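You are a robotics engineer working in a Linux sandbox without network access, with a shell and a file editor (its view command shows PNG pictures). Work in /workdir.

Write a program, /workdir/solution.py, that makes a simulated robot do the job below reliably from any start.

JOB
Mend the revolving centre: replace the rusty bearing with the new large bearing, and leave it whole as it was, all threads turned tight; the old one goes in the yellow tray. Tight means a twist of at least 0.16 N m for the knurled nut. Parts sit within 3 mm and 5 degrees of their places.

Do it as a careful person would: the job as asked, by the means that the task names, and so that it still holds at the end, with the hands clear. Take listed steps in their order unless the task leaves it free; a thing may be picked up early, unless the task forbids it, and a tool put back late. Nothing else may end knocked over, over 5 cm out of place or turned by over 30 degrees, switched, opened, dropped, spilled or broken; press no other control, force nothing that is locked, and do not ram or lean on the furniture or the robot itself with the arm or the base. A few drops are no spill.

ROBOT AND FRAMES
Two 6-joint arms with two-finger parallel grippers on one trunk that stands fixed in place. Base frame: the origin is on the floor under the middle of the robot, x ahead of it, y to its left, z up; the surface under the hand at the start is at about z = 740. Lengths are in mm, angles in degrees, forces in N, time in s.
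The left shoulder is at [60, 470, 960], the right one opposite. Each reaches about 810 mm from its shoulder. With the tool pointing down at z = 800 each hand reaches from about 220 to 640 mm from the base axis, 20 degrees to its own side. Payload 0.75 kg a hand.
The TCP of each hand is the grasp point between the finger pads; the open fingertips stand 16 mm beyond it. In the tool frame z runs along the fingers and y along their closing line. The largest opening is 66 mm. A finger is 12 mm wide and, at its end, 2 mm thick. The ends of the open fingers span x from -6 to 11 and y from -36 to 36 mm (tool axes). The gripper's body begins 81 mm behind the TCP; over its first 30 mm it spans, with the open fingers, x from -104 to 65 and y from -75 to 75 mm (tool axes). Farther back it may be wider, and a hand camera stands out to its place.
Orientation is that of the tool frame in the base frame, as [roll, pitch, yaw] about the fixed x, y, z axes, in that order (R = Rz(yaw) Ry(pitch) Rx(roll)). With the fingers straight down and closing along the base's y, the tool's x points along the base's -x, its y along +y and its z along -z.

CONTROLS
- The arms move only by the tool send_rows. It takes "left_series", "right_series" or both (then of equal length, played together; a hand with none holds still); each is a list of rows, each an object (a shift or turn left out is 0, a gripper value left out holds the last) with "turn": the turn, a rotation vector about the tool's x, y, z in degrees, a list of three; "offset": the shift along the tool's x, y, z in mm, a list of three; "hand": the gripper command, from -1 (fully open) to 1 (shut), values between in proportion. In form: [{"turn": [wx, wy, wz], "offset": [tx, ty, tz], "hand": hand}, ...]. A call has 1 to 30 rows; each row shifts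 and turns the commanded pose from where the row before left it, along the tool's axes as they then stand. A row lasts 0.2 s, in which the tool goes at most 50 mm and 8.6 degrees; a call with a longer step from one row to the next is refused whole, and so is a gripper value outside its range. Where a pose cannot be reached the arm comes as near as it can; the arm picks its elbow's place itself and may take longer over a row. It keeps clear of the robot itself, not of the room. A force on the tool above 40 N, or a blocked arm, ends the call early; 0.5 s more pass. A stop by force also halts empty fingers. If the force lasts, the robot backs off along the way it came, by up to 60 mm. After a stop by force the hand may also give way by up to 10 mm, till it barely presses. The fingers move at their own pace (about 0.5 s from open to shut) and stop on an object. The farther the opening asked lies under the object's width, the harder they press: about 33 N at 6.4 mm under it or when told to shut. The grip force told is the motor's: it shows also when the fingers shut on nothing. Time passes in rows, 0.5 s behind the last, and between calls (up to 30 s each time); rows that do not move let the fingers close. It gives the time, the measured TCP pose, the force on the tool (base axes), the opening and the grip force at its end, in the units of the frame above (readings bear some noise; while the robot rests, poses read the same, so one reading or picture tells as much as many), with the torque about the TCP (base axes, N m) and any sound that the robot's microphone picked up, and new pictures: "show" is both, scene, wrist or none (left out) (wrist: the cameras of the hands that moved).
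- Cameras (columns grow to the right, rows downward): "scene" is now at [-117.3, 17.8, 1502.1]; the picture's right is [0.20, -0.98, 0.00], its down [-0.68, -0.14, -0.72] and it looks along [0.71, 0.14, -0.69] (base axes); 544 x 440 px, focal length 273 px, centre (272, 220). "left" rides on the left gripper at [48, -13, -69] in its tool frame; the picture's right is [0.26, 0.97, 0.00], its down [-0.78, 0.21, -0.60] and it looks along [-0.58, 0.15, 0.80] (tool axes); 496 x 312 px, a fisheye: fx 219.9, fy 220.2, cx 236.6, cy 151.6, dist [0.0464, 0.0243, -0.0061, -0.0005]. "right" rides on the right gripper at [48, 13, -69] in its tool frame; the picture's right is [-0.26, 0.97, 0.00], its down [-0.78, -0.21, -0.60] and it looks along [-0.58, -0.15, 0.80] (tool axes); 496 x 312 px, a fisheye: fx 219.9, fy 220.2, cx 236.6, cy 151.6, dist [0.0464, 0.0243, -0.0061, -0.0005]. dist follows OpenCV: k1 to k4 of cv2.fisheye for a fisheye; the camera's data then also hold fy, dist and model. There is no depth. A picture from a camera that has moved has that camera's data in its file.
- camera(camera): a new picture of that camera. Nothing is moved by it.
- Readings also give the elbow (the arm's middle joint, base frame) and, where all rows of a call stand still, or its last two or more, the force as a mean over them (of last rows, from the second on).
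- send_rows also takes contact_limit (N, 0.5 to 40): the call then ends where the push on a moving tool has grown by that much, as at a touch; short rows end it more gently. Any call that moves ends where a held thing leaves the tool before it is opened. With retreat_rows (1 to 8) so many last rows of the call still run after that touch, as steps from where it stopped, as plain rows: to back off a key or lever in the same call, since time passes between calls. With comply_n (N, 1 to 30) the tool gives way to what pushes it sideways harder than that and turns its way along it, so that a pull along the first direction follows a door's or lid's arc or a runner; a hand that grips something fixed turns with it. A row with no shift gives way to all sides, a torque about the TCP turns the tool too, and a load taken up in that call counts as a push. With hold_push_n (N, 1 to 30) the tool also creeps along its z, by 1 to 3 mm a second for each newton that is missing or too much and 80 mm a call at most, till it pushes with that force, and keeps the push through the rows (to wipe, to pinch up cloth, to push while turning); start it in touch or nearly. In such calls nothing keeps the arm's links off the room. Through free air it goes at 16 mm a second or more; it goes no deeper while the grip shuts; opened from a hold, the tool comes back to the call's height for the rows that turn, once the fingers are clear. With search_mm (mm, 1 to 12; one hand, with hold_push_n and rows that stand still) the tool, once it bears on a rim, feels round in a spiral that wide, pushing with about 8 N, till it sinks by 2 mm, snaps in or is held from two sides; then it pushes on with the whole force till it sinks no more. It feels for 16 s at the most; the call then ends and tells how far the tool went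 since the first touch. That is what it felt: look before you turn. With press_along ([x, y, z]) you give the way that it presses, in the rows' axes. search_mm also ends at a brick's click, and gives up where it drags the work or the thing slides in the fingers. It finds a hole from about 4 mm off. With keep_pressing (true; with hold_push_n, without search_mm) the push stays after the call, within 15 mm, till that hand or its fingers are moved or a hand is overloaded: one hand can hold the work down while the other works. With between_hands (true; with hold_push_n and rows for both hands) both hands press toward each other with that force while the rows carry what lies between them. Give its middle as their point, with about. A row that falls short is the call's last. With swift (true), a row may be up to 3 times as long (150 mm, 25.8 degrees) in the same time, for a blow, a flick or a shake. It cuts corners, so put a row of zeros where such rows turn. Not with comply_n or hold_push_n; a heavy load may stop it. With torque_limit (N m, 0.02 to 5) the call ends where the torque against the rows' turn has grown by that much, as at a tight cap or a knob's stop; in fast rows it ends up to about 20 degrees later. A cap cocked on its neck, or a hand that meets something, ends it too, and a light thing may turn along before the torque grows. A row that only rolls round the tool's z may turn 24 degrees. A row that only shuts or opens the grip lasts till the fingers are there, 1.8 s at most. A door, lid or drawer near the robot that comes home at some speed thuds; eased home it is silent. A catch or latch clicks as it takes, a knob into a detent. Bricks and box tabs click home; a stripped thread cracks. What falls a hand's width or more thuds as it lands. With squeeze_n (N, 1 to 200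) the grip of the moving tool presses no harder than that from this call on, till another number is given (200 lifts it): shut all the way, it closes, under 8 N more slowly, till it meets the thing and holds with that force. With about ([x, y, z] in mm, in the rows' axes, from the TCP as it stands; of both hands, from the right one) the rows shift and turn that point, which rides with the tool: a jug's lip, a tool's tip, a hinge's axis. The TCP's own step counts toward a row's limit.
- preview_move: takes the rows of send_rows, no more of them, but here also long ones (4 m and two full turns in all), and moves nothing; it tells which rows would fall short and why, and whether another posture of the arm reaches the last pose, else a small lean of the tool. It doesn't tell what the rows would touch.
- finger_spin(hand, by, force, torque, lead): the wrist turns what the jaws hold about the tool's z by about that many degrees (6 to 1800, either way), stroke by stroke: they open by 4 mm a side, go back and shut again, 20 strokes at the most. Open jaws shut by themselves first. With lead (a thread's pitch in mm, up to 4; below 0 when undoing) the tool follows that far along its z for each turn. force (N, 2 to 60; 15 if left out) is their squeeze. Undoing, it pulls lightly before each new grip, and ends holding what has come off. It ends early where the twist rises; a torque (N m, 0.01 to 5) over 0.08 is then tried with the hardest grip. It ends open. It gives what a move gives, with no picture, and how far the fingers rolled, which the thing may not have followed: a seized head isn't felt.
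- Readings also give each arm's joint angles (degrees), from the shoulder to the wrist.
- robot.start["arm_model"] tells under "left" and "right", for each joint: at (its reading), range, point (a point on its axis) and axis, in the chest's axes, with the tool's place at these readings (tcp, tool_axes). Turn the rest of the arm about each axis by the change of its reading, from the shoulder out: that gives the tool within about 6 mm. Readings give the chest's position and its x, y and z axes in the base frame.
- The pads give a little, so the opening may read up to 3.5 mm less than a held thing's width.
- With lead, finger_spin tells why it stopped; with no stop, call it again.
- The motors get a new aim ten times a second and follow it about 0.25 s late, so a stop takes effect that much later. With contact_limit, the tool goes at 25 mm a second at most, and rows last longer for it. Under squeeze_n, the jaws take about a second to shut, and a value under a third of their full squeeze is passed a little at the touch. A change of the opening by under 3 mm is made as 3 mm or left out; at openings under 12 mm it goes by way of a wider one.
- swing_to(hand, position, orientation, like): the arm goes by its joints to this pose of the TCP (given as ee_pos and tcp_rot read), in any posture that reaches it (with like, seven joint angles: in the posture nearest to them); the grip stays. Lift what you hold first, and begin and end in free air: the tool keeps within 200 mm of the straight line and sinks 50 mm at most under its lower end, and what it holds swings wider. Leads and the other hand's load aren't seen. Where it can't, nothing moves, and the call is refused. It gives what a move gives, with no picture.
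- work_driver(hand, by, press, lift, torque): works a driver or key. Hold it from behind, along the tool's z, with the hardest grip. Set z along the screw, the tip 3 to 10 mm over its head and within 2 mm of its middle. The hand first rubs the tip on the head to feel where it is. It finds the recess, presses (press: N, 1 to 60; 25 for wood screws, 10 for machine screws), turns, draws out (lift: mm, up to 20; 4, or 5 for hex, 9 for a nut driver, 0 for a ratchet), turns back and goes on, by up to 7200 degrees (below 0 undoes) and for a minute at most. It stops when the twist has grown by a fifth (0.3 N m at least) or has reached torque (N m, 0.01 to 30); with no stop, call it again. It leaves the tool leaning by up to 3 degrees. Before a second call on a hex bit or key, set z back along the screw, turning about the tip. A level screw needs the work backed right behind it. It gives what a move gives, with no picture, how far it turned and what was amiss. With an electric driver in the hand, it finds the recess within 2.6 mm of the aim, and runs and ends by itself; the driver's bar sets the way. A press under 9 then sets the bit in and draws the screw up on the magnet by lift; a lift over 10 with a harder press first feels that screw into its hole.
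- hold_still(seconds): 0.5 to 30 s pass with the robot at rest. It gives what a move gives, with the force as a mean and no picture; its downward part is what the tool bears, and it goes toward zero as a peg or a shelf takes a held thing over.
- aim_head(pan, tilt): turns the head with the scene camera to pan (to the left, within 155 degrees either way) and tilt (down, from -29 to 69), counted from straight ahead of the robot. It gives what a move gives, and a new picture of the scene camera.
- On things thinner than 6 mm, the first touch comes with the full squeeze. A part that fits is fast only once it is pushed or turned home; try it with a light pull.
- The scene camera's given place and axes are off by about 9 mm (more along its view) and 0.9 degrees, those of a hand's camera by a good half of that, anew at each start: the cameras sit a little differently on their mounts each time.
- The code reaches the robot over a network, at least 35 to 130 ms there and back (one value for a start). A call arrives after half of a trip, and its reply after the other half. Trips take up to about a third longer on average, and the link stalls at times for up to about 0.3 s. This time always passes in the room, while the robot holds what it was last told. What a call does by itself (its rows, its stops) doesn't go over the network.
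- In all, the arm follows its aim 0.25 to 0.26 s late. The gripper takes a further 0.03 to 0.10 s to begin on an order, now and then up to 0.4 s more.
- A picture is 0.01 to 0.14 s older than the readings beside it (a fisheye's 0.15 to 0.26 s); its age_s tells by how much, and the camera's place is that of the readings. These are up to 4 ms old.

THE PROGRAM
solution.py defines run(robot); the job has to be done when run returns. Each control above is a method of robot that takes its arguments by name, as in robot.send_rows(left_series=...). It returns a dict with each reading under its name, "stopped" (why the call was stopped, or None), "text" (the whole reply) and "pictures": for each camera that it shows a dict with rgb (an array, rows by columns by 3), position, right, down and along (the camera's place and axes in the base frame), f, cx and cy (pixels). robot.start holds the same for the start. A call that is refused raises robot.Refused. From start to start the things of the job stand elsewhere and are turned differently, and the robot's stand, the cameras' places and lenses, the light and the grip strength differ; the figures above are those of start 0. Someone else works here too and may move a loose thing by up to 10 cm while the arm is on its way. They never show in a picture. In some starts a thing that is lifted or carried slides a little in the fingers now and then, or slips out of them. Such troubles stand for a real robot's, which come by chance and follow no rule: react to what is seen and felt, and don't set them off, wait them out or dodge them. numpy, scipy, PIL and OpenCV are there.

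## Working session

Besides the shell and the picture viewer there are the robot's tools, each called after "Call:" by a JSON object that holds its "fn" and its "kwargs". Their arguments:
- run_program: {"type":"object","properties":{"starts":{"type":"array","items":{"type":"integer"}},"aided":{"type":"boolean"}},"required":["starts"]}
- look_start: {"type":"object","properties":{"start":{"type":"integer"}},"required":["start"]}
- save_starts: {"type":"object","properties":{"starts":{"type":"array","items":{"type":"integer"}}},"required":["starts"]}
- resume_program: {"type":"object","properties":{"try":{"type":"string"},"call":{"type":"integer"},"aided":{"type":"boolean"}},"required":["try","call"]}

Start 0 reads:
clock: 0.0
left_ee_pos: [342.5, 241.1, 1081.0]
left_tcp_rot: [179.2, -0.9, 179.9]
left_ft_force: [0.1, 0.3, 0.2]
left_moment: [-0.01, 0.0, 0.0]
left_opening: 65.9
left_grip_force: 0.1
left_joint angles: [39.0, 1.8, 0.0, 83.8, 0.0, 95.6, 38.9]
left_elbow: [113.1, 426.9, 1257.9]
right_ee_pos: [282.2, -60.6, 1073.4]
right_tcp_rot: [-178.9, -0.5, -179.7]
right_ft_force: [0.2, 0.0, 0.0]
right_moment: [-0.01, 0.0, -0.03]
right_opening: 65.9
right_grip_force: 0.1
right_joint angles: [61.5, 24.1, 0.0, 53.7, 0.0, 103.5, 61.2]
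right_elbow: [144.0, -315.0, 1210.1]
chest position: [0.2, -0.0, 960.1]
chest axes: [[1.0, 0.0004, 0.0], [-0.0004, 1.0, 0.0], [0.0, 0.0, 1.0]]
head pan, tilt: [11.3, 43.7]
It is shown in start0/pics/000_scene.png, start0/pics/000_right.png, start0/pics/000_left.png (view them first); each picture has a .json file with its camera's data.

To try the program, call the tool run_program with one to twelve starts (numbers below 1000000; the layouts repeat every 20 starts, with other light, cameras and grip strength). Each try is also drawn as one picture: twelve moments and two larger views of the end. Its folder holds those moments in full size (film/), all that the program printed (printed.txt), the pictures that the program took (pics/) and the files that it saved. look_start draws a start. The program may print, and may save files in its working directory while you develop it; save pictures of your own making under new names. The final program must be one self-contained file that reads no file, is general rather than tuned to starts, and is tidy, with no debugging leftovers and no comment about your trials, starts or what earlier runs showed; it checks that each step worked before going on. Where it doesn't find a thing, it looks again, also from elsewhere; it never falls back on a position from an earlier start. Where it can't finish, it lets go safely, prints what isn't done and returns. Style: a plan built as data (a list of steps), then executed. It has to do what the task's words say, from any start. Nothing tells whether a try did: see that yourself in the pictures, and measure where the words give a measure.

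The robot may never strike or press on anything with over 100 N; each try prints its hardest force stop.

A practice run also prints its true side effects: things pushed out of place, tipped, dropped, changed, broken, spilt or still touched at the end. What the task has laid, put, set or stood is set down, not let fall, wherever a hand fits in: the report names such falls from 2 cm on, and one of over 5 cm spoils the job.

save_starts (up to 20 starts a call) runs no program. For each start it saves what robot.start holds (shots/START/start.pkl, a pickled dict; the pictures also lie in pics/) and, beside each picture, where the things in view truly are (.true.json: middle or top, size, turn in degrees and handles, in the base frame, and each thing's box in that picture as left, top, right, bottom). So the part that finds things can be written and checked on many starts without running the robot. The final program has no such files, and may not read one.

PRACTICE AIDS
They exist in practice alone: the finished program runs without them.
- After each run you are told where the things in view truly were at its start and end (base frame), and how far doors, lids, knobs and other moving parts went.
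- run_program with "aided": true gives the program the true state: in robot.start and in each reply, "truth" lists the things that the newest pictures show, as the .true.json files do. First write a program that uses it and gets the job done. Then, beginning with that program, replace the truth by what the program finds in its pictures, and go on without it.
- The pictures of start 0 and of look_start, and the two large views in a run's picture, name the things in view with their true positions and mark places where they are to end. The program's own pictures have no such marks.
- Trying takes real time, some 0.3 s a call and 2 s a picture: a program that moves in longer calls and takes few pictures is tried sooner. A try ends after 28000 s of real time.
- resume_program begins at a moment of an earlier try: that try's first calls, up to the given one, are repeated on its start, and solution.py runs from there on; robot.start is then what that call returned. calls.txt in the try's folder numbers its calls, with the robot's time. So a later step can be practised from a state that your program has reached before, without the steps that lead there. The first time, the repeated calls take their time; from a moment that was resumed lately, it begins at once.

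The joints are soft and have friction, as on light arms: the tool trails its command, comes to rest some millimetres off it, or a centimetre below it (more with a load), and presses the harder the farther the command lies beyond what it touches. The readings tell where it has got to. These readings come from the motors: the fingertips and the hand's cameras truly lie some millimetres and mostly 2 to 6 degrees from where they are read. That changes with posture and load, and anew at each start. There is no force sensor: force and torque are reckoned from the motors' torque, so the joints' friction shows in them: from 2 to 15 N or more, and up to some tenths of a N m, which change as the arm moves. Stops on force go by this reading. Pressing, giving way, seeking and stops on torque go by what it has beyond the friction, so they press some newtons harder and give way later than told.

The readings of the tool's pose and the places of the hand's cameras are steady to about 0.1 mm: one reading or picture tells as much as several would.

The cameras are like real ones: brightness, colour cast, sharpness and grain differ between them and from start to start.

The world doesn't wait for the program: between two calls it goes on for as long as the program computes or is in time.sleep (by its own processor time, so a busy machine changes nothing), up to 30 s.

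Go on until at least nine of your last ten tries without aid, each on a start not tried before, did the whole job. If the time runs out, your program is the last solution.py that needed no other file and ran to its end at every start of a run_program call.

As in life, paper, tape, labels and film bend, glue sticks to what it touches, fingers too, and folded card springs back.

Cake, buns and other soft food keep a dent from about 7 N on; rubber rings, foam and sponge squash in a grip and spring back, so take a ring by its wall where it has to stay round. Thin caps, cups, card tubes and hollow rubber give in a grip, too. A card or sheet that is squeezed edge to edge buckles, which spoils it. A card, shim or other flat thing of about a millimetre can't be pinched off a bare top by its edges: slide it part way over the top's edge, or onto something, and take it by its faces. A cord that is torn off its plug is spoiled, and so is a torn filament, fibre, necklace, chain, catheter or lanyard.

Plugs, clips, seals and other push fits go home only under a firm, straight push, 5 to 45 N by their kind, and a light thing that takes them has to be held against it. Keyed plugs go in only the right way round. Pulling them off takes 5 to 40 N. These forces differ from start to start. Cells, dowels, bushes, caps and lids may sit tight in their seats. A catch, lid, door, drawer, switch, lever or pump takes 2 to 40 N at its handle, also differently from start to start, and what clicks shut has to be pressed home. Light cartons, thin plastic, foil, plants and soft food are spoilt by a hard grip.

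```bash
cd /workdir; ls -laR . | head -50; cat start0/pics/*.json; nproc; python3 -c "import cv2, scipy, numpy; print(cv2.__version__, scipy.__version__, numpy.__version__)"
```

```text
.:
total 16
drwxr-xr-x  4 agent agent 4096 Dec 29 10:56 .
drwxr-xr-x 22 root  root  4096 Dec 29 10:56 ..
drwxr-xr-x  2 agent agent 4096 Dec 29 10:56 pics
drwxr-xr-x  3 agent agent 4096 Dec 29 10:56 start0

./pics:
total 8
drwxr-xr-x 2 agent agent 4096 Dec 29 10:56 .
drwxr-xr-x 4 agent agent 4096 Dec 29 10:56 ..

./start0:
total 12
drwxr-xr-x 3 agent agent 4096 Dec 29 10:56 .
drwxr-xr-x 4 agent agent 4096 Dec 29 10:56 ..
drwxr-xr-x 2 agent agent 4096 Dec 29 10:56 pics

./start0/pics:
total 784
drwxr-xr-x 2 agent agent   4096 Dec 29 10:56 .
drwxr-xr-x 3 agent agent   4096 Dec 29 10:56 ..
-rw-r--r-- 1 agent agent    272 Jan  1  1970 000_left.json
-rw-r--r-- 1 agent agent 236722 Jan  1  1970 000_left.png
-rw-r--r-- 1 agent agent    271 Jan  1  1970 000_right.json
-rw-r--r-- 1 agent agent 201521 Jan  1  1970 000_right.png
-rw-r--r-- 1 agent agent    196 Jan  1  1970 000_scene.json
-rw-r--r-- 1 agent agent 336284 Jan  1  1970 000_scene.png
{"position": [295.7, 227.1, 1151.1], "right": [-0.2539, 0.967, 0.0177], "down": [0.7864, 0.1957, 0.5859], "along": [0.5631, 0.1627, -0.8102], "f": 219.9, "cx": 236.6, "cy": 151.6, "fy": 220.2, "dist": [0.0464, 0.0243, -0.0061, -0.0005], "model": "fisheye", "age_s": 0.241}{"position": [235.2, -47.2, 1143.0], "right": [0.2512, 0.9677, -0.0203], "down": [0.783, -0.1909, 0.592], "along": [0.569, -0.1646, -0.8057], "f": 219.9, "cx": 236.6, "cy": 151.6, "fy": 220.2, "dist": [0.0464, 0.0243, -0.0061, -0.0005], "model": "fisheye", "age_s": 0.22}{"position": [-117.3, 17.8, 1502.1], "right": [0.1955, -0.9807, 0.0], "down": [-0.6779, -0.1352, -0.7226], "along": [0.7087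, 0.1413, -0.6912], "f": 273.2, "cx": 272.0, "cy": 220.0, "age_s": 0.024}2
4.12.0 1.16.1 2.3.5
```

View /workdir/start0/pics/000_scene.png

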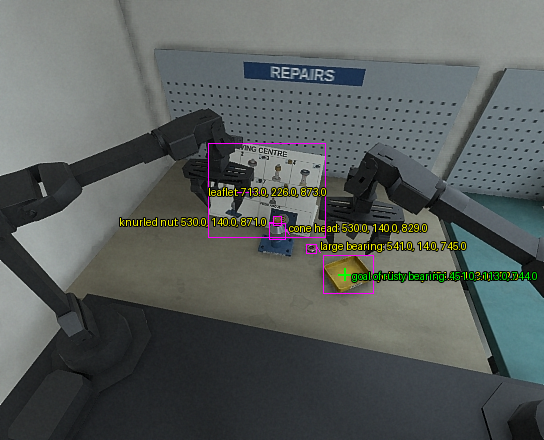

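View /workdir/start0/pics/000_right.png

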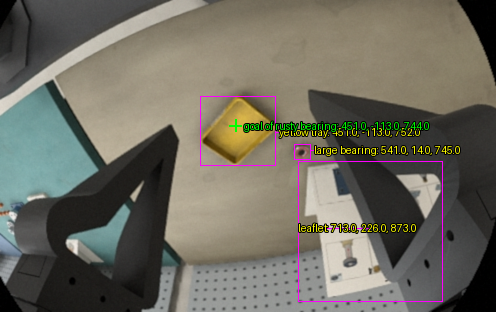

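View /workdir/start0/pics/000_left.png

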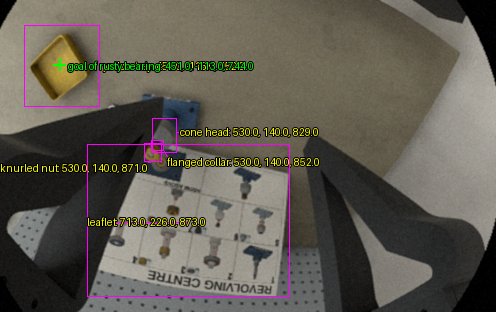

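Call:
{"fn": "save_starts", "kwargs": {"starts": [0,1,2,3,4,5,6,7,8,9,10,11,12,13,14,15,16,17,18,19]}}

```text
shots/0: start.pkl, pics/000_scene.true.json, pics/000_right.true.json, pics/000_left.true.json
shots/1: start.pkl, pics/000_scene.true.json, pics/000_right.true.json, pics/000_left.true.json
shots/2: start.pkl, pics/000_scene.true.json, pics/000_right.true.json, pics/000_left.true.json
shots/3: start.pkl, pics/000_scene.true.json, pics/000_right.true.json, pics/000_left.true.json
shots/4: start.pkl, pics/000_scene.true.json, pics/000_right.true.json, pics/000_left.true.json
shots/5: start.pkl, pics/000_scene.true.json, pics/000_right.true.json, pics/000_left.true.json
shots/6: start.pkl, pics/000_scene.true.json, pics/000_right.true.json, pics/000_left.true.json
shots/7: start.pkl, pics/000_scene.true.json, pics/000_right.true.json, pics/000_left.true.json
shots/8: start.pkl, pics/000_scene.true.json, pics/000_right.true.json, pics/000_left.true.json
shots/9: start.pkl, pics/000_scene.true.json, pics/000_right.true.json, pics/000_left.true.json
shots/10: start.pkl, pics/000_scene.true.json, pics/000_right.true.json, pics/000_left.true.json
shots/11: start.pkl, pics/000_scene.true.json, pics/000_right.true.json, pics/000_left.true.json
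shots/12: start.pkl, pics/000_scene.true.json, pics/000_right.true.json, pics/000_left.true.json
shots/13: start.pkl, pics/000_scene.true.json, pics/000_right.true.json, pics/000_left.true.json
shots/14: start.pkl, pics/000_scene.true.json, pics/000_right.true.json, pics/000_left.true.json
shots/15: start.pkl, pics/000_scene.true.json, pics/000_right.true.json, pics/000_left.true.json
shots/16: start.pkl, pics/000_scene.true.json, pics/000_right.true.json, pics/000_left.true.json
shots/17: start.pkl, pics/000_scene.true.json, pics/000_right.true.json, pics/000_left.true.json
shots/18: start.pkl, pics/000_scene.true.json, pics/000_right.true.json, pics/000_left.true.json
shots/19: start.pkl, pics/000_scene.true.json, pics/000_right.true.json, pics/000_left.true.json
```

```bash
cd /workdir; ls -R shots/0; cat shots/0/pics/000_scene.true.json; echo; cat shots/0/pics/000_left.true.json; echo; python3 -c "
import pickle
d=pickle.load(open('shots/0/start.pkl','rb'))
for k,v in d.items():
    if k=='pictures':
        for c,p in v.items(): print(c,{a:(b if a!='rgb' else b.shape) for a,b in p.items()})
    else: print(k,repr(v))
"
```

```text
shots/0:
pics
start.pkl

shots/0/pics:
000_left.json
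000_left.png
000_left.true.json
000_right.json
000_right.png
000_right.true.json
000_scene.json
000_scene.png
000_scene.true.json
{"time_s": 0.0, "things": [{"name": "large bearing", "centre": [541.0, 14.0, 745.0], "size": [35.0, 35.0, 10.0], "yaw": 93.0, "tilt": 0, "foot_top_z": [740.0, 750.0], "box": [306, 244, 316, 253]}, {"name": "cone head", "centre": [530.0, 140.0, 829.0], "size": [54.0, 54.0, 48.0], "yaw": -90.0, "tilt": 0, "foot_top_z": [805.0, 853.0], "box": [269, 223, 285, 239]}, {"name": "flanged collar", "centre": [530.0, 140.0, 852.0], "size": [27.0, 27.0, 22.0], "yaw": -90.0, "tilt": 0, "foot_top_z": [841.0, 863.0]}, {"name": "knurled nut", "centre": [530.0, 140.0, 871.0], "size": [28.0, 28.0, 14.0], "yaw": -90.0, "tilt": 0, "foot_top_z": [864.0, 878.0], "box": [273, 216, 281, 225]}, {"name": "scrap tray", "top": [451.0, -113.0, 744.0], "size": [124.0, 94.0], "yaw": -55.0}, {"name": "yellow tray", "centre": [451.0, -113.0, 752.0], "size": [130.0, 100.0, 25.0], "yaw": -55.0, "tilt": 0, "foot_top_z": [740.0, 765.0], "box": [323, 255, 373, 293]}, {"name": "leaflet", "centre": [713.0, 226.0, 873.0], "size": [420.0, 193.0, 265.0], "yaw": -96.0, "tilt": 0, "foot_top_z": [740.0, 1005.0], "box": [208, 143, 325, 237]}]}
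{"time_s": 0.0, "things": [{"name": "large bearing", "centre": [541.0, 14.0, 745.0], "size": [35.0, 35.0, 10.0], "yaw": 93.0, "tilt": 0, "foot_top_z": [740.0, 750.0]}, {"name": "cone head", "centre": [530.0, 140.0, 829.0], "size": [54.0, 54.0, 48.0], "yaw": -90.0, "tilt": 0, "foot_top_z": [805.0, 853.0], "box": [152, 118, 176, 152]}, {"name": "flanged collar", "centre": [530.0, 140.0, 852.0], "size": [27.0, 27.0, 22.0], "yaw": -90.0, "tilt": 0, "foot_top_z": [841.0, 863.0], "box": [151, 140, 163, 150]}, {"name": "knurled nut", "centre": [530.0, 140.0, 871.0], "size": [28.0, 28.0, 14.0], "yaw": -90.0, "tilt": 0, "foot_top_z": [864.0, 878.0], "box": [144, 143, 161, 161]}, {"name": "scrap tray", "top": [451.0, -113.0, 744.0], "size": [124.0, 94.0], "yaw": -55.0}, {"name": "yellow tray", "centre": [451.0, -113.0, 752.0], "size": [130.0, 100.0, 25.0], "yaw": -55.0, "tilt": 0, "foot_top_z": [740.0, 765.0], "box": [24, 25, 99, 106]}, {"name": "leaflet", "centre": [713.0, 226.0, 873.0], "size": [420.0, 193.0, 265.0], "yaw": -96.0, "tilt": 0, "foot_top_z": [740.0, 1005.0], "box": [87, 144, 289, 296]}]}
stopped None
text 'clock: 0.0\nleft_ee_pos: [342.5, 241.1, 1081.0]\nleft_tcp_rot: [179.2, -0.9, 179.9]\nleft_ft_force: [0.1, 0.3, 0.2]\nleft_moment: [-0.01, 0.0, 0.0]\nleft_opening: 65.9\nleft_grip_force: 0.1\nleft_joint angles: [39.0, 1.8, 0.0, 83.8, 0.0, 95.6, 38.9]\nleft_elbow: [113.1, 426.9, 1257.9]\nright_ee_pos: [282.2, -60.6, 1073.4]\nright_tcp_rot: [-178.9, -0.5, -179.7]\nright_ft_force: [0.2, 0.0, 0.0]\nright_moment: [-0.01, 0.0, -0.03]\nright_opening: 65.9\nright_grip_force: 0.1\nright_joint angles: [61.5, 24.1, 0.0, 53.7, 0.0, 103.5, 61.2]\nright_elbow: [144.0, -315.0, 1210.1]\nchest position: [0.2, -0.0, 960.1]\nchest axes: [[1.0, 0.0004, 0.0], [-0.0004, 1.0, 0.0], [0.0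, 0.0, 1.0]]\nhead pan, tilt: [11.3, 43.7]'
clock 0.0
left_ee_pos [342.5, 241.1, 1081.0]
left_tcp_rot [179.2, -0.9, 179.9]
left_ft_force [0.1, 0.3, 0.2]
left_moment [-0.01, 0.0, 0.0]
left_opening 65.9
left_grip_force 0.1
left_joint angles [39.0, 1.8, 0.0, 83.8, 0.0, 95.6, 38.9]
left_elbow [113.1, 426.9, 1257.9]
right_ee_pos [282.2, -60.6, 1073.4]
right_tcp_rot [-178.9, -0.5, -179.7]
right_ft_force [0.2, 0.0, 0.0]
right_moment [-0.01, 0.0, -0.03]
right_opening 65.9
right_grip_force 0.1
right_joint angles [61.5, 24.1, 0.0, 53.7, 0.0, 103.5, 61.2]
right_elbow [144.0, -315.0, 1210.1]
chest position [0.2, -0.0, 960.1]
chest axes [[1.0, 0.0004, 0.0], [-0.0004, 1.0, 0.0], [0.0, 0.0, 1.0]]
head pan, tilt [11.3, 43.7]
scene {'position': array([-117.3,   17.8, 1502.1]), 'right': array([ 0.1955, -0.9807,  0.    ]), 'down': array([-0.6779, -0.1352, -0.7226]), 'along': array([ 0.7087,  0.1413, -0.6912]), 'f': 273.2, 'cx': 272.0, 'cy': 220.0, 'age_s': 0.024, 'rgb': (440, 544, 3)}
right {'position': array([ 235.2,  -47.2, 1143. ]), 'right': array([ 0.2512,  0.9677, -0.0203]), 'down': array([ 0.783 , -0.1909,  0.592 ]), 'along': array([ 0.569 , -0.1646, -0.8057]), 'f': 219.9, 'cx': 236.6, 'cy': 151.6, 'fy': 220.2, 'dist': array([ 0.0464,  0.0243, -0.0061, -0.0005]), 'model': 'fisheye', 'age_s': 0.22, 'rgb': (312, 496, 3)}
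left {'position': array([ 295.7,  227.1, 1151.1]), 'right': array([-0.2539,  0.967 ,  0.0177]), 'down': array([0.7864, 0.1957, 0.5859]), 'along': array([ 0.5631,  0.1627, -0.8102]), 'f': 219.9, 'cx': 236.6, 'cy': 151.6, 'fy': 220.2, 'dist': array([ 0.0464,  0.0243, -0.0061, -0.0005]), 'model': 'fisheye', 'age_s': 0.241, 'rgb': (312, 496, 3)}
arm_model {'left': {'at': [39.04, 1.81, 0.01, 83.83, -0.01, 95.61, 38.89], 'range': [[-175.0, 175.0], [-104.0, 70.0], [0.0, 0.0], [2.0, 178.0], [-175.0, 175.0], [-105.0, 126.0], [-175.0, 175.0]], 'point': [[60.0, 470.0, -48.1], [60.0, 470.0, 0.0], [60.0, 470.0, 0.0], [113.6, 426.5, 298.0], [268.5, 300.9, 313.2], [345.9, 238.1, 320.8], [344.1, 239.6, 216.1]], 'axis': [[0.0, 0.0, -1.0], [0.6299, 0.7767, 0.0], [0.0, 0.0, 0.0], [0.6299, 0.7767, 0.0], [-0.7744, 0.6281, -0.0761], [0.6299, 0.7767, 0.0001], [0.0168, -0.0138, 0.9998]], 'slides': [False, False, False, False, False, False, False], 'tcp': [342.6, 240.9, 121.1], 'tool_axes': [[-0.9999, 0.0018, 0.0161], [0.002, 0.9999, 0.0138], [-0.0161, 0.0138, -0.9998]]}, 'right': {'at': [61.52, 24.09, 0.0, 53.65, 0.0, 103.46, 61.18], 'range': [[-175.0, 175.0], [-104.0, 70.0], [0.0, 0.0], [2.0, 178.0], [-175.0, 175.0], [-105.0, 126.0], [-175.0, 175.0]], 'point': [[60.0, -470.0, -48.0], [60.0, -470.0, 0.0], [60.0, -470.0, 0.0], [144.3, -314.6, 249.6], [237.5, -142.8, 292.0], [284.1, -56.9, 313.3], [283.0, -58.8, 208.6]], 'axis': [[0.0, 0.0, 1.0], [-0.879, 0.4768, 0.0], [0.0, 0.0, 0.0], [-0.879, 0.4768, 0.0], [0.466, 0.859, 0.2123], [-0.879, 0.4768, 0.0], [-0.01, -0.0184, -0.9998]], 'slides': [False, False, False, False, False, False, False], 'tcp': [282.2, -60.6, 113.6], 'tool_axes': [[-0.9999, -0.005, 0.0093], [-0.0052, 0.9998, -0.0184], [-0.0092, -0.0184, -0.9998]]}}
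```

```bash
cd /workdir; python3 -c "
import json,pickle
for s in range(20):
    th={}
    for c in ['scene','left','right']:
        for t in json.load(open(f'shots/{s}/pics/000_{c}.true.json'))['things']:
            th.setdefault(t['name'],t)
    d=pickle.load(open(f'shots/{s}/start.pkl','rb'))
    print('==',s,d['left_ee_pos'],d['right_ee_pos'],d['head pan, tilt'],d['chest position'], d['pictures']['scene']['f'])
    for n,t in th.items():
        print('   ',n,t.get('centre',t.get('top')),t['size'],t['yaw'],t.get('foot_top_z'))
"
python3 -c "
from PIL import Image
ims=[Image.open(f'/workdir/shots/{s}/pics/000_scene.png').crop((150,110,420,330)).resize((405,330),Image.LANCZOS) for s in range(20)]
W=Image.new('RGB',(405*4,330*5))
for i,m in enumerate(ims): W.paste(m,((i%4)*405,(i//4)*330))
W.save('/workdir/pics/all.png')
"
```

```text
== 0 [342.5, 241.1, 1081.0] [282.2, -60.6, 1073.4] [11.3, 43.7] [0.2, -0.0, 960.1] 273.2
    large bearing [541.0, 14.0, 745.0] [35.0, 35.0, 10.0] 93.0 [740.0, 750.0]
    cone head [530.0, 140.0, 829.0] [54.0, 54.0, 48.0] -90.0 [805.0, 853.0]
    flanged collar [530.0, 140.0, 852.0] [27.0, 27.0, 22.0] -90.0 [841.0, 863.0]
    knurled nut [530.0, 140.0, 871.0] [28.0, 28.0, 14.0] -90.0 [864.0, 878.0]
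    scrap tray [451.0, -113.0, 744.0] [124.0, 94.0] -55.0 None
    yellow tray [451.0, -113.0, 752.0] [130.0, 100.0, 25.0] -55.0 [740.0, 765.0]
    leaflet [713.0, 226.0, 873.0] [420.0, 193.0, 265.0] -96.0 [740.0, 1005.0]
== 1 [298.8, 190.3, 1085.0] [344.1, -74.2, 1029.4] [-0.7, 45.1] [-0.1, 0.1, 960.1] 217.7
    large bearing [531.0, 57.0, 745.0] [35.0, 35.0, 10.0] 49.0 [740.0, 750.0]
    cone head [480.0, 140.0, 829.0] [54.0, 54.0, 48.0] -90.0 [805.0, 853.0]
    flanged collar [480.0, 140.0, 852.0] [27.0, 27.0, 22.0] -90.0 [841.0, 863.0]
    knurled nut [480.0, 140.0, 871.0] [28.0, 28.0, 14.0] -90.0 [864.0, 878.0]
    scrap tray [386.0, 19.0, 744.0] [124.0, 94.0] -157.0 None
    yellow tray [386.0, 19.0, 752.0] [130.0, 100.0, 25.0] -157.0 [740.0, 765.0]
== 2 [291.4, 202.4, 1135.8] [330.6, -123.7, 1030.0] [-7.0, 53.0] [-0.1, -0.0, 960.0] 209.4
    large bearing [568.0, 30.0, 745.0] [35.0, 35.0, 10.0] -21.0 [740.0, 750.0]
    cone head [480.0, 90.0, 829.0] [54.0, 54.0, 48.0] -90.0 [805.0, 853.0]
    knurled nut [480.0, 90.0, 871.0] [28.0, 28.0, 14.0] -90.0 [864.0, 878.0]
    scrap tray [342.0, 26.0, 744.0] [124.0, 94.0] -27.0 None
    yellow tray [342.0, 26.0, 752.0] [130.0, 100.0, 25.0] -27.0 [740.0, 765.0]
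== 3 [350.5, 227.8, 1083.4] [345.5, -69.3, 1028.8] [-2.2, 57.8] [-0.2, 0.0, 960.0] 264.2
    large bearing [481.0, 33.0, 745.0] [35.0, 35.0, 10.0] -147.0 [740.0, 750.0]
    cone head [480.0, 140.0, 829.0] [54.0, 54.0, 48.0] -90.0 [805.0, 853.0]
    flanged collar [480.0, 140.0, 852.0] [27.0, 27.0, 22.0] -90.0 [841.0, 863.0]
    knurled nut [480.0, 140.0, 871.0] [28.0, 28.0, 14.0] -90.0 [864.0, 878.0]
    scrap tray [328.0, -17.0, 744.0] [124.0, 94.0] 9.0 None
    yellow tray [328.0, -17.0, 752.0] [130.0, 100.0, 25.0] 9.0 [740.0, 765.0]
    leaflet [704.0, 113.0, 873.0] [420.0, 193.0, 265.0] -106.0 [740.0, 1005.0]
== 4 [284.4, 212.1, 1139.6] [342.2, -85.4, 1029.2] [4.8, 53.4] [-0.1, 0.1, 959.9] 220.7
    large bearing [364.0, 157.0, 745.0] [35.0, 35.0, 10.0] -43.0 [740.0, 750.0]
    cone head [430.0, 140.0, 829.0] [54.0, 54.0, 48.0] -90.0 [805.0, 853.0]
    flanged collar [430.0, 140.0, 852.0] [27.0, 27.0, 22.0] -90.0 [841.0, 863.0]
    knurled nut [430.0, 140.0, 871.0] [28.0, 28.0, 14.0] -90.0 [864.0, 878.0]
    scrap tray [374.0, -47.0, 744.0] [124.0, 94.0] -109.0 None
    yellow tray [374.0, -47.0, 752.0] [130.0, 100.0, 25.0] -109.0 [740.0, 765.0]
== 5 [356.9, 218.2, 1068.7] [271.7, -100.2, 1060.7] [10.3, 49.7] [-0.0, -0.0, 960.1] 221.3
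    large bearing [542.0, 16.0, 745.0] [35.0, 35.0, 10.0] 157.0 [740.0, 750.0]
    cone head [480.0, 90.0, 829.0] [54.0, 54.0, 48.0] -90.0 [805.0, 853.0]
    knurled nut [480.0, 90.0, 871.0] [28.0, 28.0, 14.0] -90.0 [864.0, 878.0]
    scrap tray [333.0, -101.0, 744.0] [124.0, 94.0] 20.0 None
    yellow tray [333.0, -101.0, 752.0] [130.0, 100.0, 25.0] 20.0 [740.0, 765.0]
== 6 [292.8, 199.6, 1113.3] [281.4, -63.6, 1078.3] [13.6, 59.5] [0.0, 0.0, 959.9] 278.2
    large bearing [373.0, 86.0, 745.0] [35.0, 35.0, 10.0] -1.0 [740.0, 750.0]
    cone head [480.0, 90.0, 829.0] [54.0, 54.0, 48.0] -90.0 [805.0, 853.0]
    knurled nut [480.0, 90.0, 871.0] [28.0, 28.0, 14.0] -90.0 [864.0, 878.0]
    scrap tray [494.0, -94.0, 744.0] [124.0, 94.0] -102.0 None
    yellow tray [494.0, -94.0, 752.0] [130.0, 100.0, 25.0] -102.0 [740.0, 765.0]
== 7 [315.2, 160.9, 1030.3] [335.8, -107.5, 1029.9] [1.2, 48.9] [0.1, -0.0, 959.9] 247.0
    large bearing [392.0, 117.0, 745.0] [35.0, 35.0, 10.0] -49.0 [740.0, 750.0]
    cone head [480.0, 90.0, 829.0] [54.0, 54.0, 48.0] -90.0 [805.0, 853.0]
    flanged collar [480.0, 90.0, 852.0] [27.0, 27.0, 22.0] -90.0 [841.0, 863.0]
    knurled nut [480.0, 90.0, 871.0] [28.0, 28.0, 14.0] -90.0 [864.0, 878.0]
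    scrap tray [367.0, -184.0, 744.0] [124.0, 94.0] -119.0 None
    yellow tray [367.0, -184.0, 752.0] [130.0, 100.0, 25.0] -119.0 [740.0, 765.0]
    leaflet [675.0, 174.0, 873.0] [420.0, 193.0, 265.0] -81.0 [740.0, 1005.0]
== 8 [341.3, 242.5, 1092.9] [350.9, -25.1, 1028.0] [-5.4, 43.4] [-0.1, -0.0, 960.1] 271.3
    large bearing [438.0, 102.0, 745.0] [35.0, 35.0, 10.0] -23.0 [740.0, 750.0]
    cone head [430.0, 190.0, 829.0] [54.0, 54.0, 48.0] -90.0 [805.0, 853.0]
    flanged collar [430.0, 190.0, 852.0] [27.0, 27.0, 22.0] -90.0 [841.0, 863.0]
    knurled nut [430.0, 190.0, 871.0] [28.0, 28.0, 14.0] -90.0 [864.0, 878.0]
    scrap tray [409.0, -144.0, 744.0] [124.0, 94.0] -55.0 None
    yellow tray [409.0, -144.0, 752.0] [130.0, 100.0, 25.0] -55.0 [740.0, 765.0]
== 9 [346.3, 70.0, 1029.0] [308.4, -173.0, 1070.7] [-11.4, 48.0] [0.1, 0.1, 960.1] 215.7
    large bearing [354.0, -43.0, 745.0] [35.0, 35.0, 10.0] -97.0 [740.0, 750.0]
    cone head [430.0, -10.0, 829.0] [54.0, 54.0, 48.0] -90.0 [805.0, 853.0]
    flanged collar [430.0, -10.0, 852.0] [27.0, 27.0, 22.0] -90.0 [841.0, 863.0]
    knurled nut [430.0, -10.0, 871.0] [28.0, 28.0, 14.0] -90.0 [864.0, 878.0]
    scrap tray [340.0, -328.0, 744.0] [124.0, 94.0] -106.0 None
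    yellow tray [340.0, -328.0, 752.0] [130.0, 100.0, 25.0] -106.0 [740.0, 765.0]
== 10 [301.2, 187.1, 1090.9] [275.6, -87.4, 1050.9] [14.9, 46.5] [-0.1, -0.1, 960.0] 211.8
    large bearing [400.0, 28.0, 745.0] [35.0, 35.0, 10.0] -73.0 [740.0, 750.0]
    cone head [430.0, 140.0, 829.0] [54.0, 54.0, 48.0] -90.0 [805.0, 853.0]
    flanged collar [430.0, 140.0, 852.0] [27.0, 27.0, 22.0] -90.0 [841.0, 863.0]
    knurled nut [430.0, 140.0, 871.0] [28.0, 28.0, 14.0] -90.0 [864.0, 878.0]
    scrap tray [445.0, -140.0, 744.0] [124.0, 94.0] -68.0 None
    yellow tray [445.0, -140.0, 752.0] [130.0, 100.0, 25.0] -68.0 [740.0, 765.0]
    leaflet [643.0, 29.0, 873.0] [420.0, 193.0, 265.0] -89.0 [740.0, 1005.0]
== 11 [275.8, 88.9, 1051.9] [312.4, -165.9, 1106.6] [-13.5, 40.0] [-0.0, -0.0, 959.9] 251.3
    large bearing [444.0, -50.0, 745.0] [35.0, 35.0, 10.0] 169.0 [740.0, 750.0]
    cone head [430.0, 40.0, 829.0] [54.0, 54.0, 48.0] -90.0 [805.0, 853.0]
    flanged collar [430.0, 40.0, 852.0] [27.0, 27.0, 22.0] -90.0 [841.0, 863.0]
    knurled nut [430.0, 40.0, 871.0] [28.0, 28.0, 14.0] -90.0 [864.0, 878.0]
    scrap tray [554.0, -212.0, 744.0] [124.0, 94.0] -119.0 None
    leaflet [645.0, 128.0, 873.0] [420.0, 193.0, 265.0] -94.0 [740.0, 1005.0]
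    yellow tray [554.0, -212.0, 752.0] [130.0, 100.0, 25.0] -119.0 [740.0, 765.0]
== 12 [323.6, 265.8, 1123.0] [348.8, -45.3, 1028.6] [12.6, 51.8] [0.1, 0.0, 960.1] 233.9
    large bearing [552.0, 65.0, 745.0] [35.0, 35.0, 10.0] -41.0 [740.0, 750.0]
    cone head [530.0, 190.0, 829.0] [54.0, 54.0, 48.0] -90.0 [805.0, 853.0]
    flanged collar [530.0, 190.0, 852.0] [27.0, 27.0, 22.0] -90.0 [841.0, 863.0]
    knurled nut [530.0, 190.0, 871.0] [28.0, 28.0, 14.0] -90.0 [864.0, 878.0]
    scrap tray [426.0, 53.0, 744.0] [124.0, 94.0] 6.0 None
    yellow tray [426.0, 53.0, 752.0] [130.0, 100.0, 25.0] 6.0 [740.0, 765.0]
== 13 [256.8, 134.0, 1111.4] [277.9, -78.4, 1051.4] [-7.6, 46.1] [-0.2, -0.1, 960.0] 221.7
    large bearing [339.0, 41.0, 745.0] [35.0, 35.0, 10.0] -173.0 [740.0, 750.0]
    cone head [430.0, 140.0, 829.0] [54.0, 54.0, 48.0] -90.0 [805.0, 853.0]
    knurled nut [430.0, 140.0, 871.0] [28.0, 28.0, 14.0] -90.0 [864.0, 878.0]
    scrap tray [430.0, -193.0, 744.0] [124.0, 94.0] -91.0 None
    yellow tray [430.0, -193.0, 752.0] [130.0, 100.0, 25.0] -91.0 [740.0, 765.0]
== 14 [263.0, 123.5, 1079.1] [332.6, -117.3, 1029.5] [7.0, 44.9] [0.0, 0.0, 960.0] 266.2
    large bearing [369.0, 90.0, 745.0] [35.0, 35.0, 10.0] -125.0 [740.0, 750.0]
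    cone head [480.0, 90.0, 829.0] [54.0, 54.0, 48.0] -90.0 [805.0, 853.0]
    flanged collar [480.0, 90.0, 852.0] [27.0, 27.0, 22.0] -90.0 [841.0, 863.0]
    knurled nut [480.0, 90.0, 871.0] [28.0, 28.0, 14.0] -90.0 [864.0, 878.0]
    scrap tray [416.0, -180.0, 744.0] [124.0, 94.0] -128.0 None
    yellow tray [416.0, -180.0, 752.0] [130.0, 100.0, 25.0] -128.0 [740.0, 765.0]
    leaflet [682.0, 63.0, 873.0] [420.0, 193.0, 265.0] -85.0 [740.0, 1005.0]
== 15 [409.8, 357.2, 1069.0] [287.6, 5.3, 1028.5] [-7.1, 50.0] [-0.1, -0.1, 959.9] 209.0
    large bearing [328.0, 136.0, 745.0] [35.0, 35.0, 10.0] -54.0 [740.0, 750.0]
    cone head [430.0, 190.0, 829.0] [54.0, 54.0, 48.0] -90.0 [805.0, 853.0]
    flanged collar [430.0, 190.0, 852.0] [27.0, 27.0, 22.0] -90.0 [841.0, 863.0]
    knurled nut [430.0, 190.0, 871.0] [28.0, 28.0, 14.0] -90.0 [864.0, 878.0]
    scrap tray [379.0, -13.0, 744.0] [124.0, 94.0] -104.0 None
    yellow tray [379.0, -13.0, 752.0] [130.0, 100.0, 25.0] -104.0 [740.0, 765.0]
    leaflet [721.0, 230.0, 873.0] [420.0, 193.0, 265.0] -96.0 [740.0, 1005.0]
== 16 [309.6, 171.6, 1084.9] [348.8, -41.6, 1028.5] [-3.3, 45.8] [0.0, -0.1, 959.8] 264.2
    large bearing [425.0, 185.0, 745.0] [35.0, 35.0, 10.0] 48.0 [740.0, 750.0]
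    cone head [530.0, 140.0, 829.0] [54.0, 54.0, 48.0] -90.0 [805.0, 853.0]
    flanged collar [530.0, 140.0, 852.0] [27.0, 27.0, 22.0] -90.0 [841.0, 863.0]
    knurled nut [530.0, 140.0, 871.0] [28.0, 28.0, 14.0] -90.0 [864.0, 878.0]
    scrap tray [628.0, -109.0, 744.0] [124.0, 94.0] -99.0 None
    yellow tray [628.0, -109.0, 752.0] [130.0, 100.0, 25.0] -99.0 [740.0, 765.0]
== 17 [308.6, 172.8, 1082.0] [321.0, -147.9, 1030.2] [-5.9, 60.9] [0.0, 0.0, 959.9] 239.6
    large bearing [376.0, 112.0, 745.0] [35.0, 35.0, 10.0] 72.0 [740.0, 750.0]
    cone head [430.0, 40.0, 829.0] [54.0, 54.0, 48.0] -90.0 [805.0, 853.0]
    knurled nut [430.0, 40.0, 871.0] [28.0, 28.0, 14.0] -90.0 [864.0, 878.0]
    scrap tray [381.0, -143.0, 744.0] [124.0, 94.0] -61.0 None
    yellow tray [381.0, -143.0, 752.0] [130.0, 100.0, 25.0] -61.0 [740.0, 765.0]
== 18 [343.8, 239.2, 1083.2] [349.2, -43.8, 1028.5] [7.4, 43.9] [0.1, -0.0, 960.2] 252.7
    large bearing [518.0, 160.0, 745.0] [35.0, 35.0, 10.0] 96.0 [740.0, 750.0]
    cone head [430.0, 190.0, 829.0] [54.0, 54.0, 48.0] -90.0 [805.0, 853.0]
    flanged collar [430.0, 190.0, 852.0] [27.0, 27.0, 22.0] -90.0 [841.0, 863.0]
    knurled nut [430.0, 190.0, 871.0] [28.0, 28.0, 14.0] -90.0 [864.0, 878.0]
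    scrap tray [429.0, -72.0, 744.0] [124.0, 94.0] -129.0 None
    yellow tray [429.0, -72.0, 752.0] [130.0, 100.0, 25.0] -129.0 [740.0, 765.0]
== 19 [297.2, 193.5, 1128.9] [346.3, -63.3, 1028.5] [-15.6, 46.9] [0.2, 0.0, 960.2] 204.5
    large bearing [410.0, 7.0, 745.0] [35.0, 35.0, 10.0] -116.0 [740.0, 750.0]
    cone head [480.0, 140.0, 829.0] [54.0, 54.0, 48.0] -90.0 [805.0, 853.0]
    knurled nut [480.0, 140.0, 871.0] [28.0, 28.0, 14.0] -90.0 [864.0, 878.0]
    scrap tray [542.0, -119.0, 744.0] [124.0, 94.0] -69.0 None
    yellow tray [542.0, -119.0, 752.0] [130.0, 100.0, 25.0] -69.0 [740.0, 765.0]
```

View /workdir/pics/all.png

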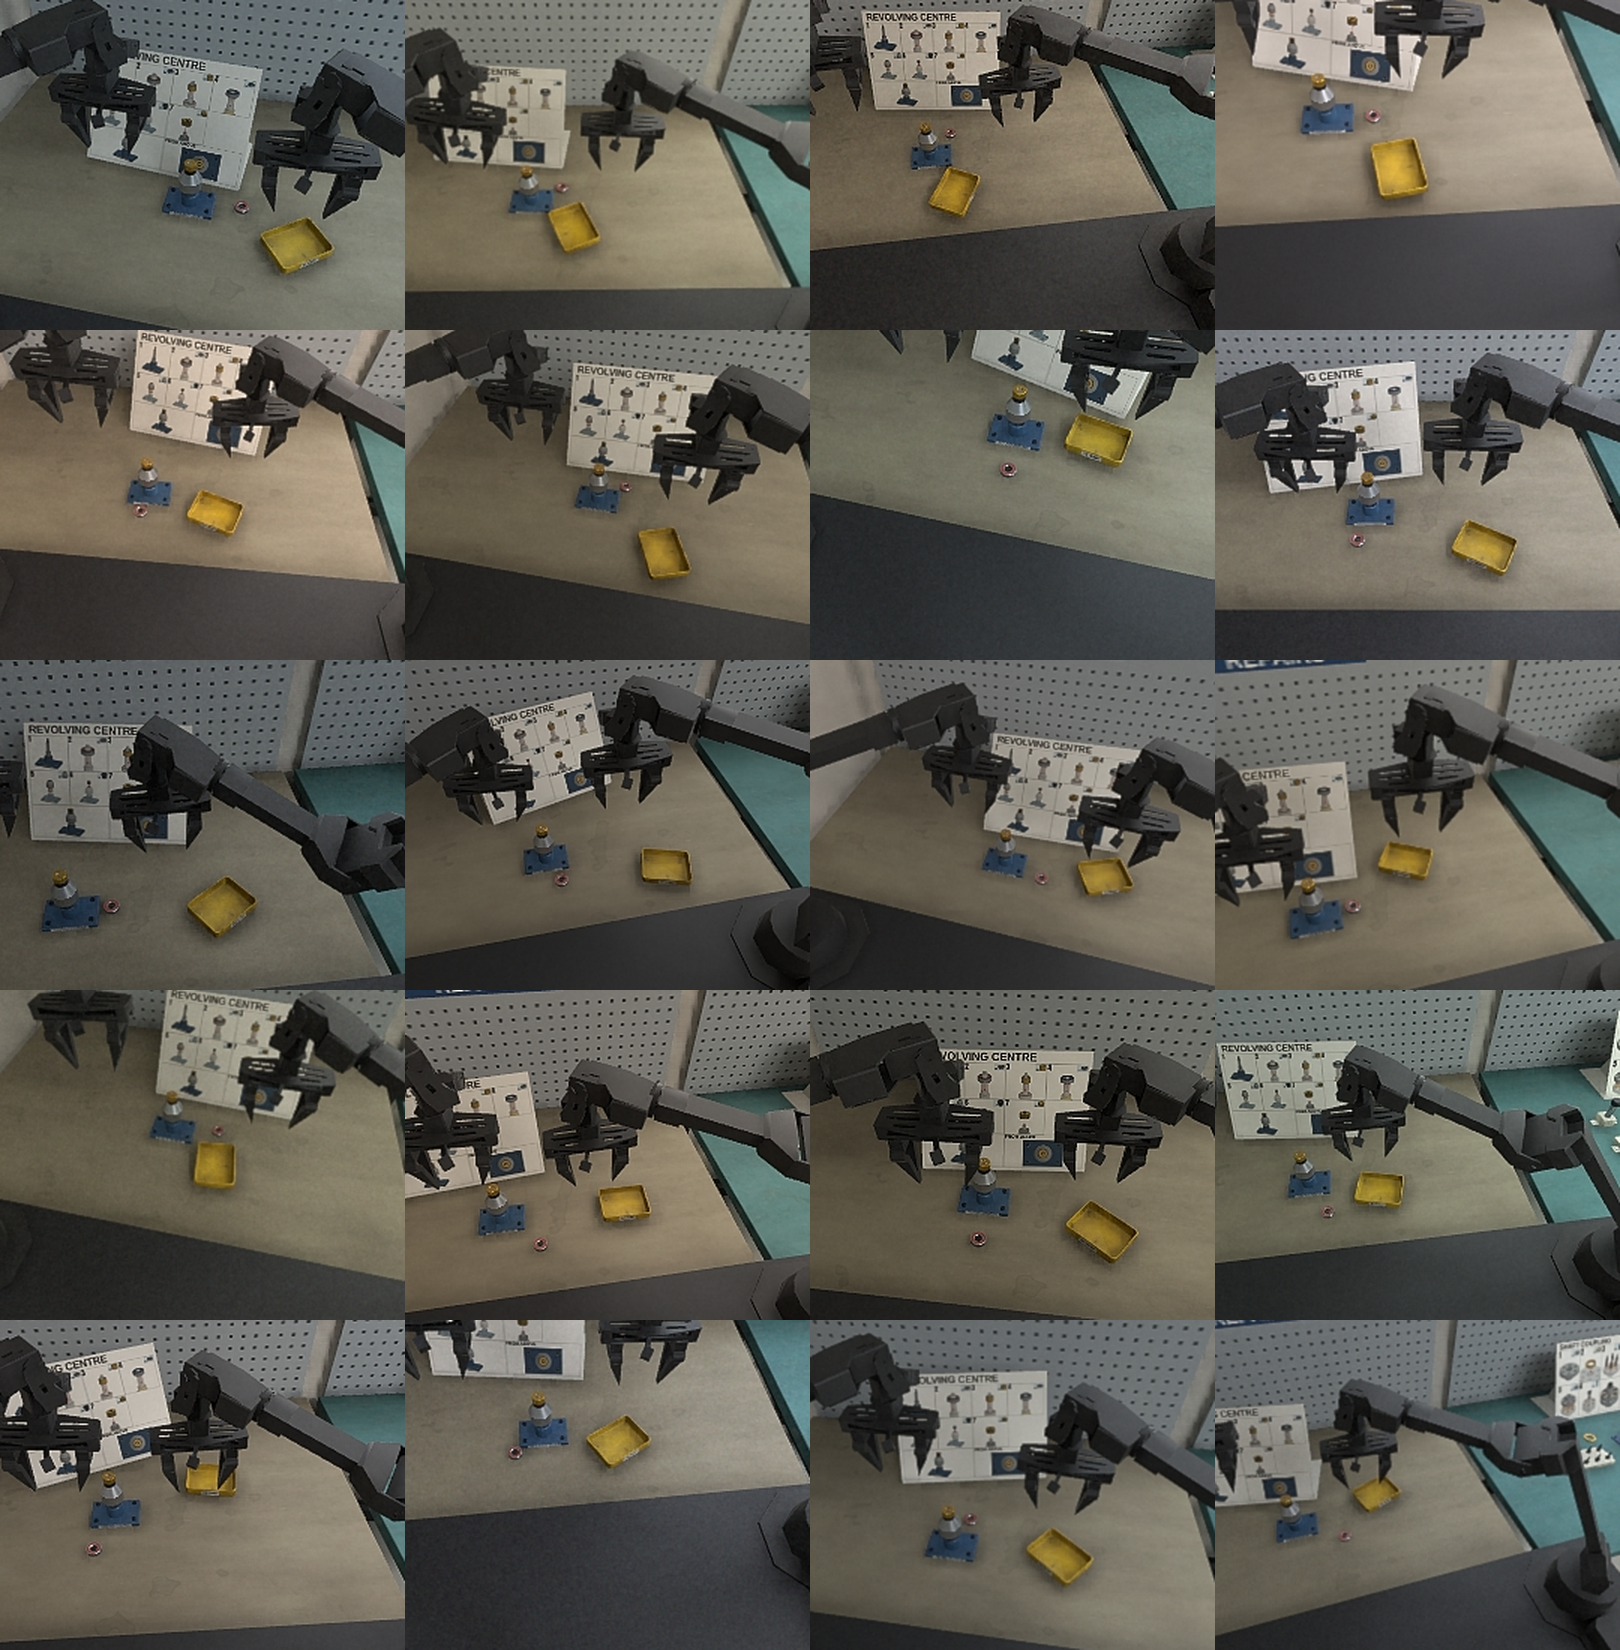

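```bash
cd /workdir; mkdir -p dev; cat > solution.py <<'EOF'
import numpy as np
from scipy.spatial.transform import Rotation as Rot
def R_of(rpy): return Rot.from_euler('xyz',rpy,degrees=True).as_matrix()
def rpy_of(R): return Rot.from_matrix(R).as_euler('xyz',degrees=True).tolist()
DOWN=np.diag([-1.,1,-1])
def run(robot):
    def look(p,R):
        try:
            r=robot.swing_to(hand='left',position=list(map(float,p)),orientation=rpy_of(R))
        except robot.Refused as e:
            print('refused',e); return
        print(p,rpy_of(R),r['text'])
        robot.hold_still(seconds=0.5)
        r=robot.camera(camera='left')
    Ry=lambda a:Rot.from_euler('y',a,degrees=True).as_matrix()
    Rz=lambda a:Rot.from_euler('z',a,degrees=True).as_matrix()
    for y in (330,226,120):
        look([600,y,960],Ry(-30)@DOWN)
        look([560,y+10,920],Ry(-30)@DOWN) if y!=120 else None
    look([470,140,960],DOWN)
    look([530,140,930],DOWN)
    look([470,140,930],DOWN)
    look([450,140,860],DOWN)
    look([450,140,830],Ry(-30)@DOWN)
    look([450,140,800],Ry(-45)@DOWN)
    look([450,140,950],DOWN)
    look([541,14,900],DOWN)
    look([541,14,800],DOWN)
    look([541,14,950],DOWN)
EOF
```

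```text
(no output)
```

Call:
{"fn": "run_program", "kwargs": {"starts": [0], "aided": true}}

```text
start 0: the program ran to its end; ended at 31 s after 39 calls; force stops 0; side effects: none; picture: runs/002_start0/film.png
truly, at the start (base frame, mm): large bearing middle [541.0, 14.0, 745.0], turned 93.0 degrees; cone head middle [530.0, 140.0, 829.0], turned -90.0 degrees; flanged collar middle [530.0, 140.0, 852.0], turned -90.0 degrees; knurled nut middle [530.0, 140.0, 871.0], turned -90.0 degrees; scrap tray top [451.0, -113.0, 744.0], turned -55.0 degrees; yellow tray middle [451.0, -113.0, 752.0], turned -55.0 degrees; leaflet middle [713.0, 226.0, 873.0], turned -96.0 degrees
truly, at the end (base frame, mm): large bearing middle [541.0, 14.0, 745.0], turned 93.0 degrees; cone head middle [530.0, 140.0, 829.0], turned -90.0 degrees; flanged collar middle [530.0, 140.0, 852.0], turned -90.0 degrees; knurled nut middle [530.0, 140.0, 871.0], turned -90.0 degrees; scrap tray top [451.0, -113.0, 744.0], turned -55.0 degrees; leaflet middle [713.0, 226.0, 873.0], turned -96.0 degrees; yellow tray middle [451.0, -113.0, 752.0], turned -55.0 degrees
09.1]
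chest position: [0.2, -0.0, 960.1]
chest axes: [[1.0, 0.0, 0.0], [0.0, 1.0, 0.0], [0.0, 0.0, 1.0]]
head pan, tilt: [11.3, 43.7]
[450, 140, 830] [180.0, 30.000000000000018, 180.0] clock: 23.5
left_ee_pos: [447.9, 145.7, 813.1]
left_tcp_rot: [178.3, 28.6, 179.7]
left_ft_force: [3.0, -2.7, -1.8]
left_moment: [0.02, -0.01, 0.01]
left_opening: 65.9
left_grip_force: 0.0
left_joint angles: [48.4, 32.3, 0.0, 97.7, -37.9, 37.6, 76.5]
left_elbow: [200.0, 312.0, 1182.1]
right_ee_pos: [282.4, -60.4, 1073.9]
right_tcp_rot: [-179.0, -0.4, -179.7]
right_ft_force: [-0.8, -0.1, -0.6]
right_moment: [0.0, 0.01, -0.03]
right_opening: 65.9
right_grip_force: 0.0
right_joint angles: [61.6, 24.2, 0.0, 53.5, -0.1, 103.5, 61.2]
right_elbow: [144.1, -313.8, 1209.1]
chest position: [0.2, -0.0, 960.1]
chest axes: [[1.0, 0.0, 0.0], [0.0, 1.0, 0.0], [0.0, 0.0, 1.0]]
head pan, tilt: [11.3, 43.7]
[450, 140, 800] [180.0, 45.00000000000003, 180.0] clock: 26.2
left_ee_pos: [450.8, 143.5, 795.8]
left_tcp_rot: [179.6, 44.5, -179.9]
left_ft_force: [0.2, -0.5, 1.2]
left_moment: [0.04, 0.03, -0.04]
left_opening: 65.9
left_grip_force: 0.1
left_joint angles: [52.6, 35.5, 0.0, 105.0, -76.8, 35.3, 117.3]
left_elbow: [195.2, 293.0, 1170.0]
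right_ee_pos: [282.4, -60.4, 1073.9]
right_tcp_rot: [-179.0, -0.4, -179.7]
right_ft_force: [0.2, -1.2, -1.0]
right_moment: [0.01, 0.0, 0.02]
right_opening: 65.9
right_grip_force: 0.1
right_joint angles: [61.6, 24.2, 0.0, 53.4, -0.1, 103.5, 61.2]
right_elbow: [144.1, -313.8, 1209.1]
chest position: [0.2, -0.0, 960.1]
chest axes: [[1.0, 0.0, 0.0], [0.0, 1.0, 0.0], [0.0, 0.0, 1.0]]
head pan, tilt: [11.3, 43.7]
[450, 140, 950] [180.0, 0.0, 180.0] clock: 29.6
left_ee_pos: [444.3, 140.4, 927.5]
left_tcp_rot: [178.0, -2.0, 179.9]
left_ft_force: [0.7, -0.4, -1.2]
left_moment: [0.06, -0.02, 0.07]
left_opening: 65.9
left_grip_force: 0.0
left_joint angles: [40.7, 34.7, 0.0, 64.1, -0.2, 84.1, 40.6]
left_elbow: [227.0, 327.0, 1172.9]
right_ee_pos: [282.4, -60.4, 1073.9]
right_tcp_rot: [-178.9, -0.4, -179.7]
right_ft_force: [-0.1, -0.1, -0.7]
right_moment: [-0.01, 0.01, 0.03]
right_opening: 65.9
right_grip_force: 0.0
right_joint angles: [61.6, 24.2, 0.0, 53.4, -0.1, 103.5, 61.2]
right_elbow: [144.1, -313.8, 1209.1]
chest position: [0.2, -0.0, 960.1]
chest axes: [[1.0, 0.0, 0.0], [0.0, 1.0, 0.0], [0.0, 0.0, 1.0]]
head pan, tilt: [11.3, 43.7]
refused it found no way there; nothing moved
refused it found no way there; nothing moved
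refused it found no way there; nothing moved
```

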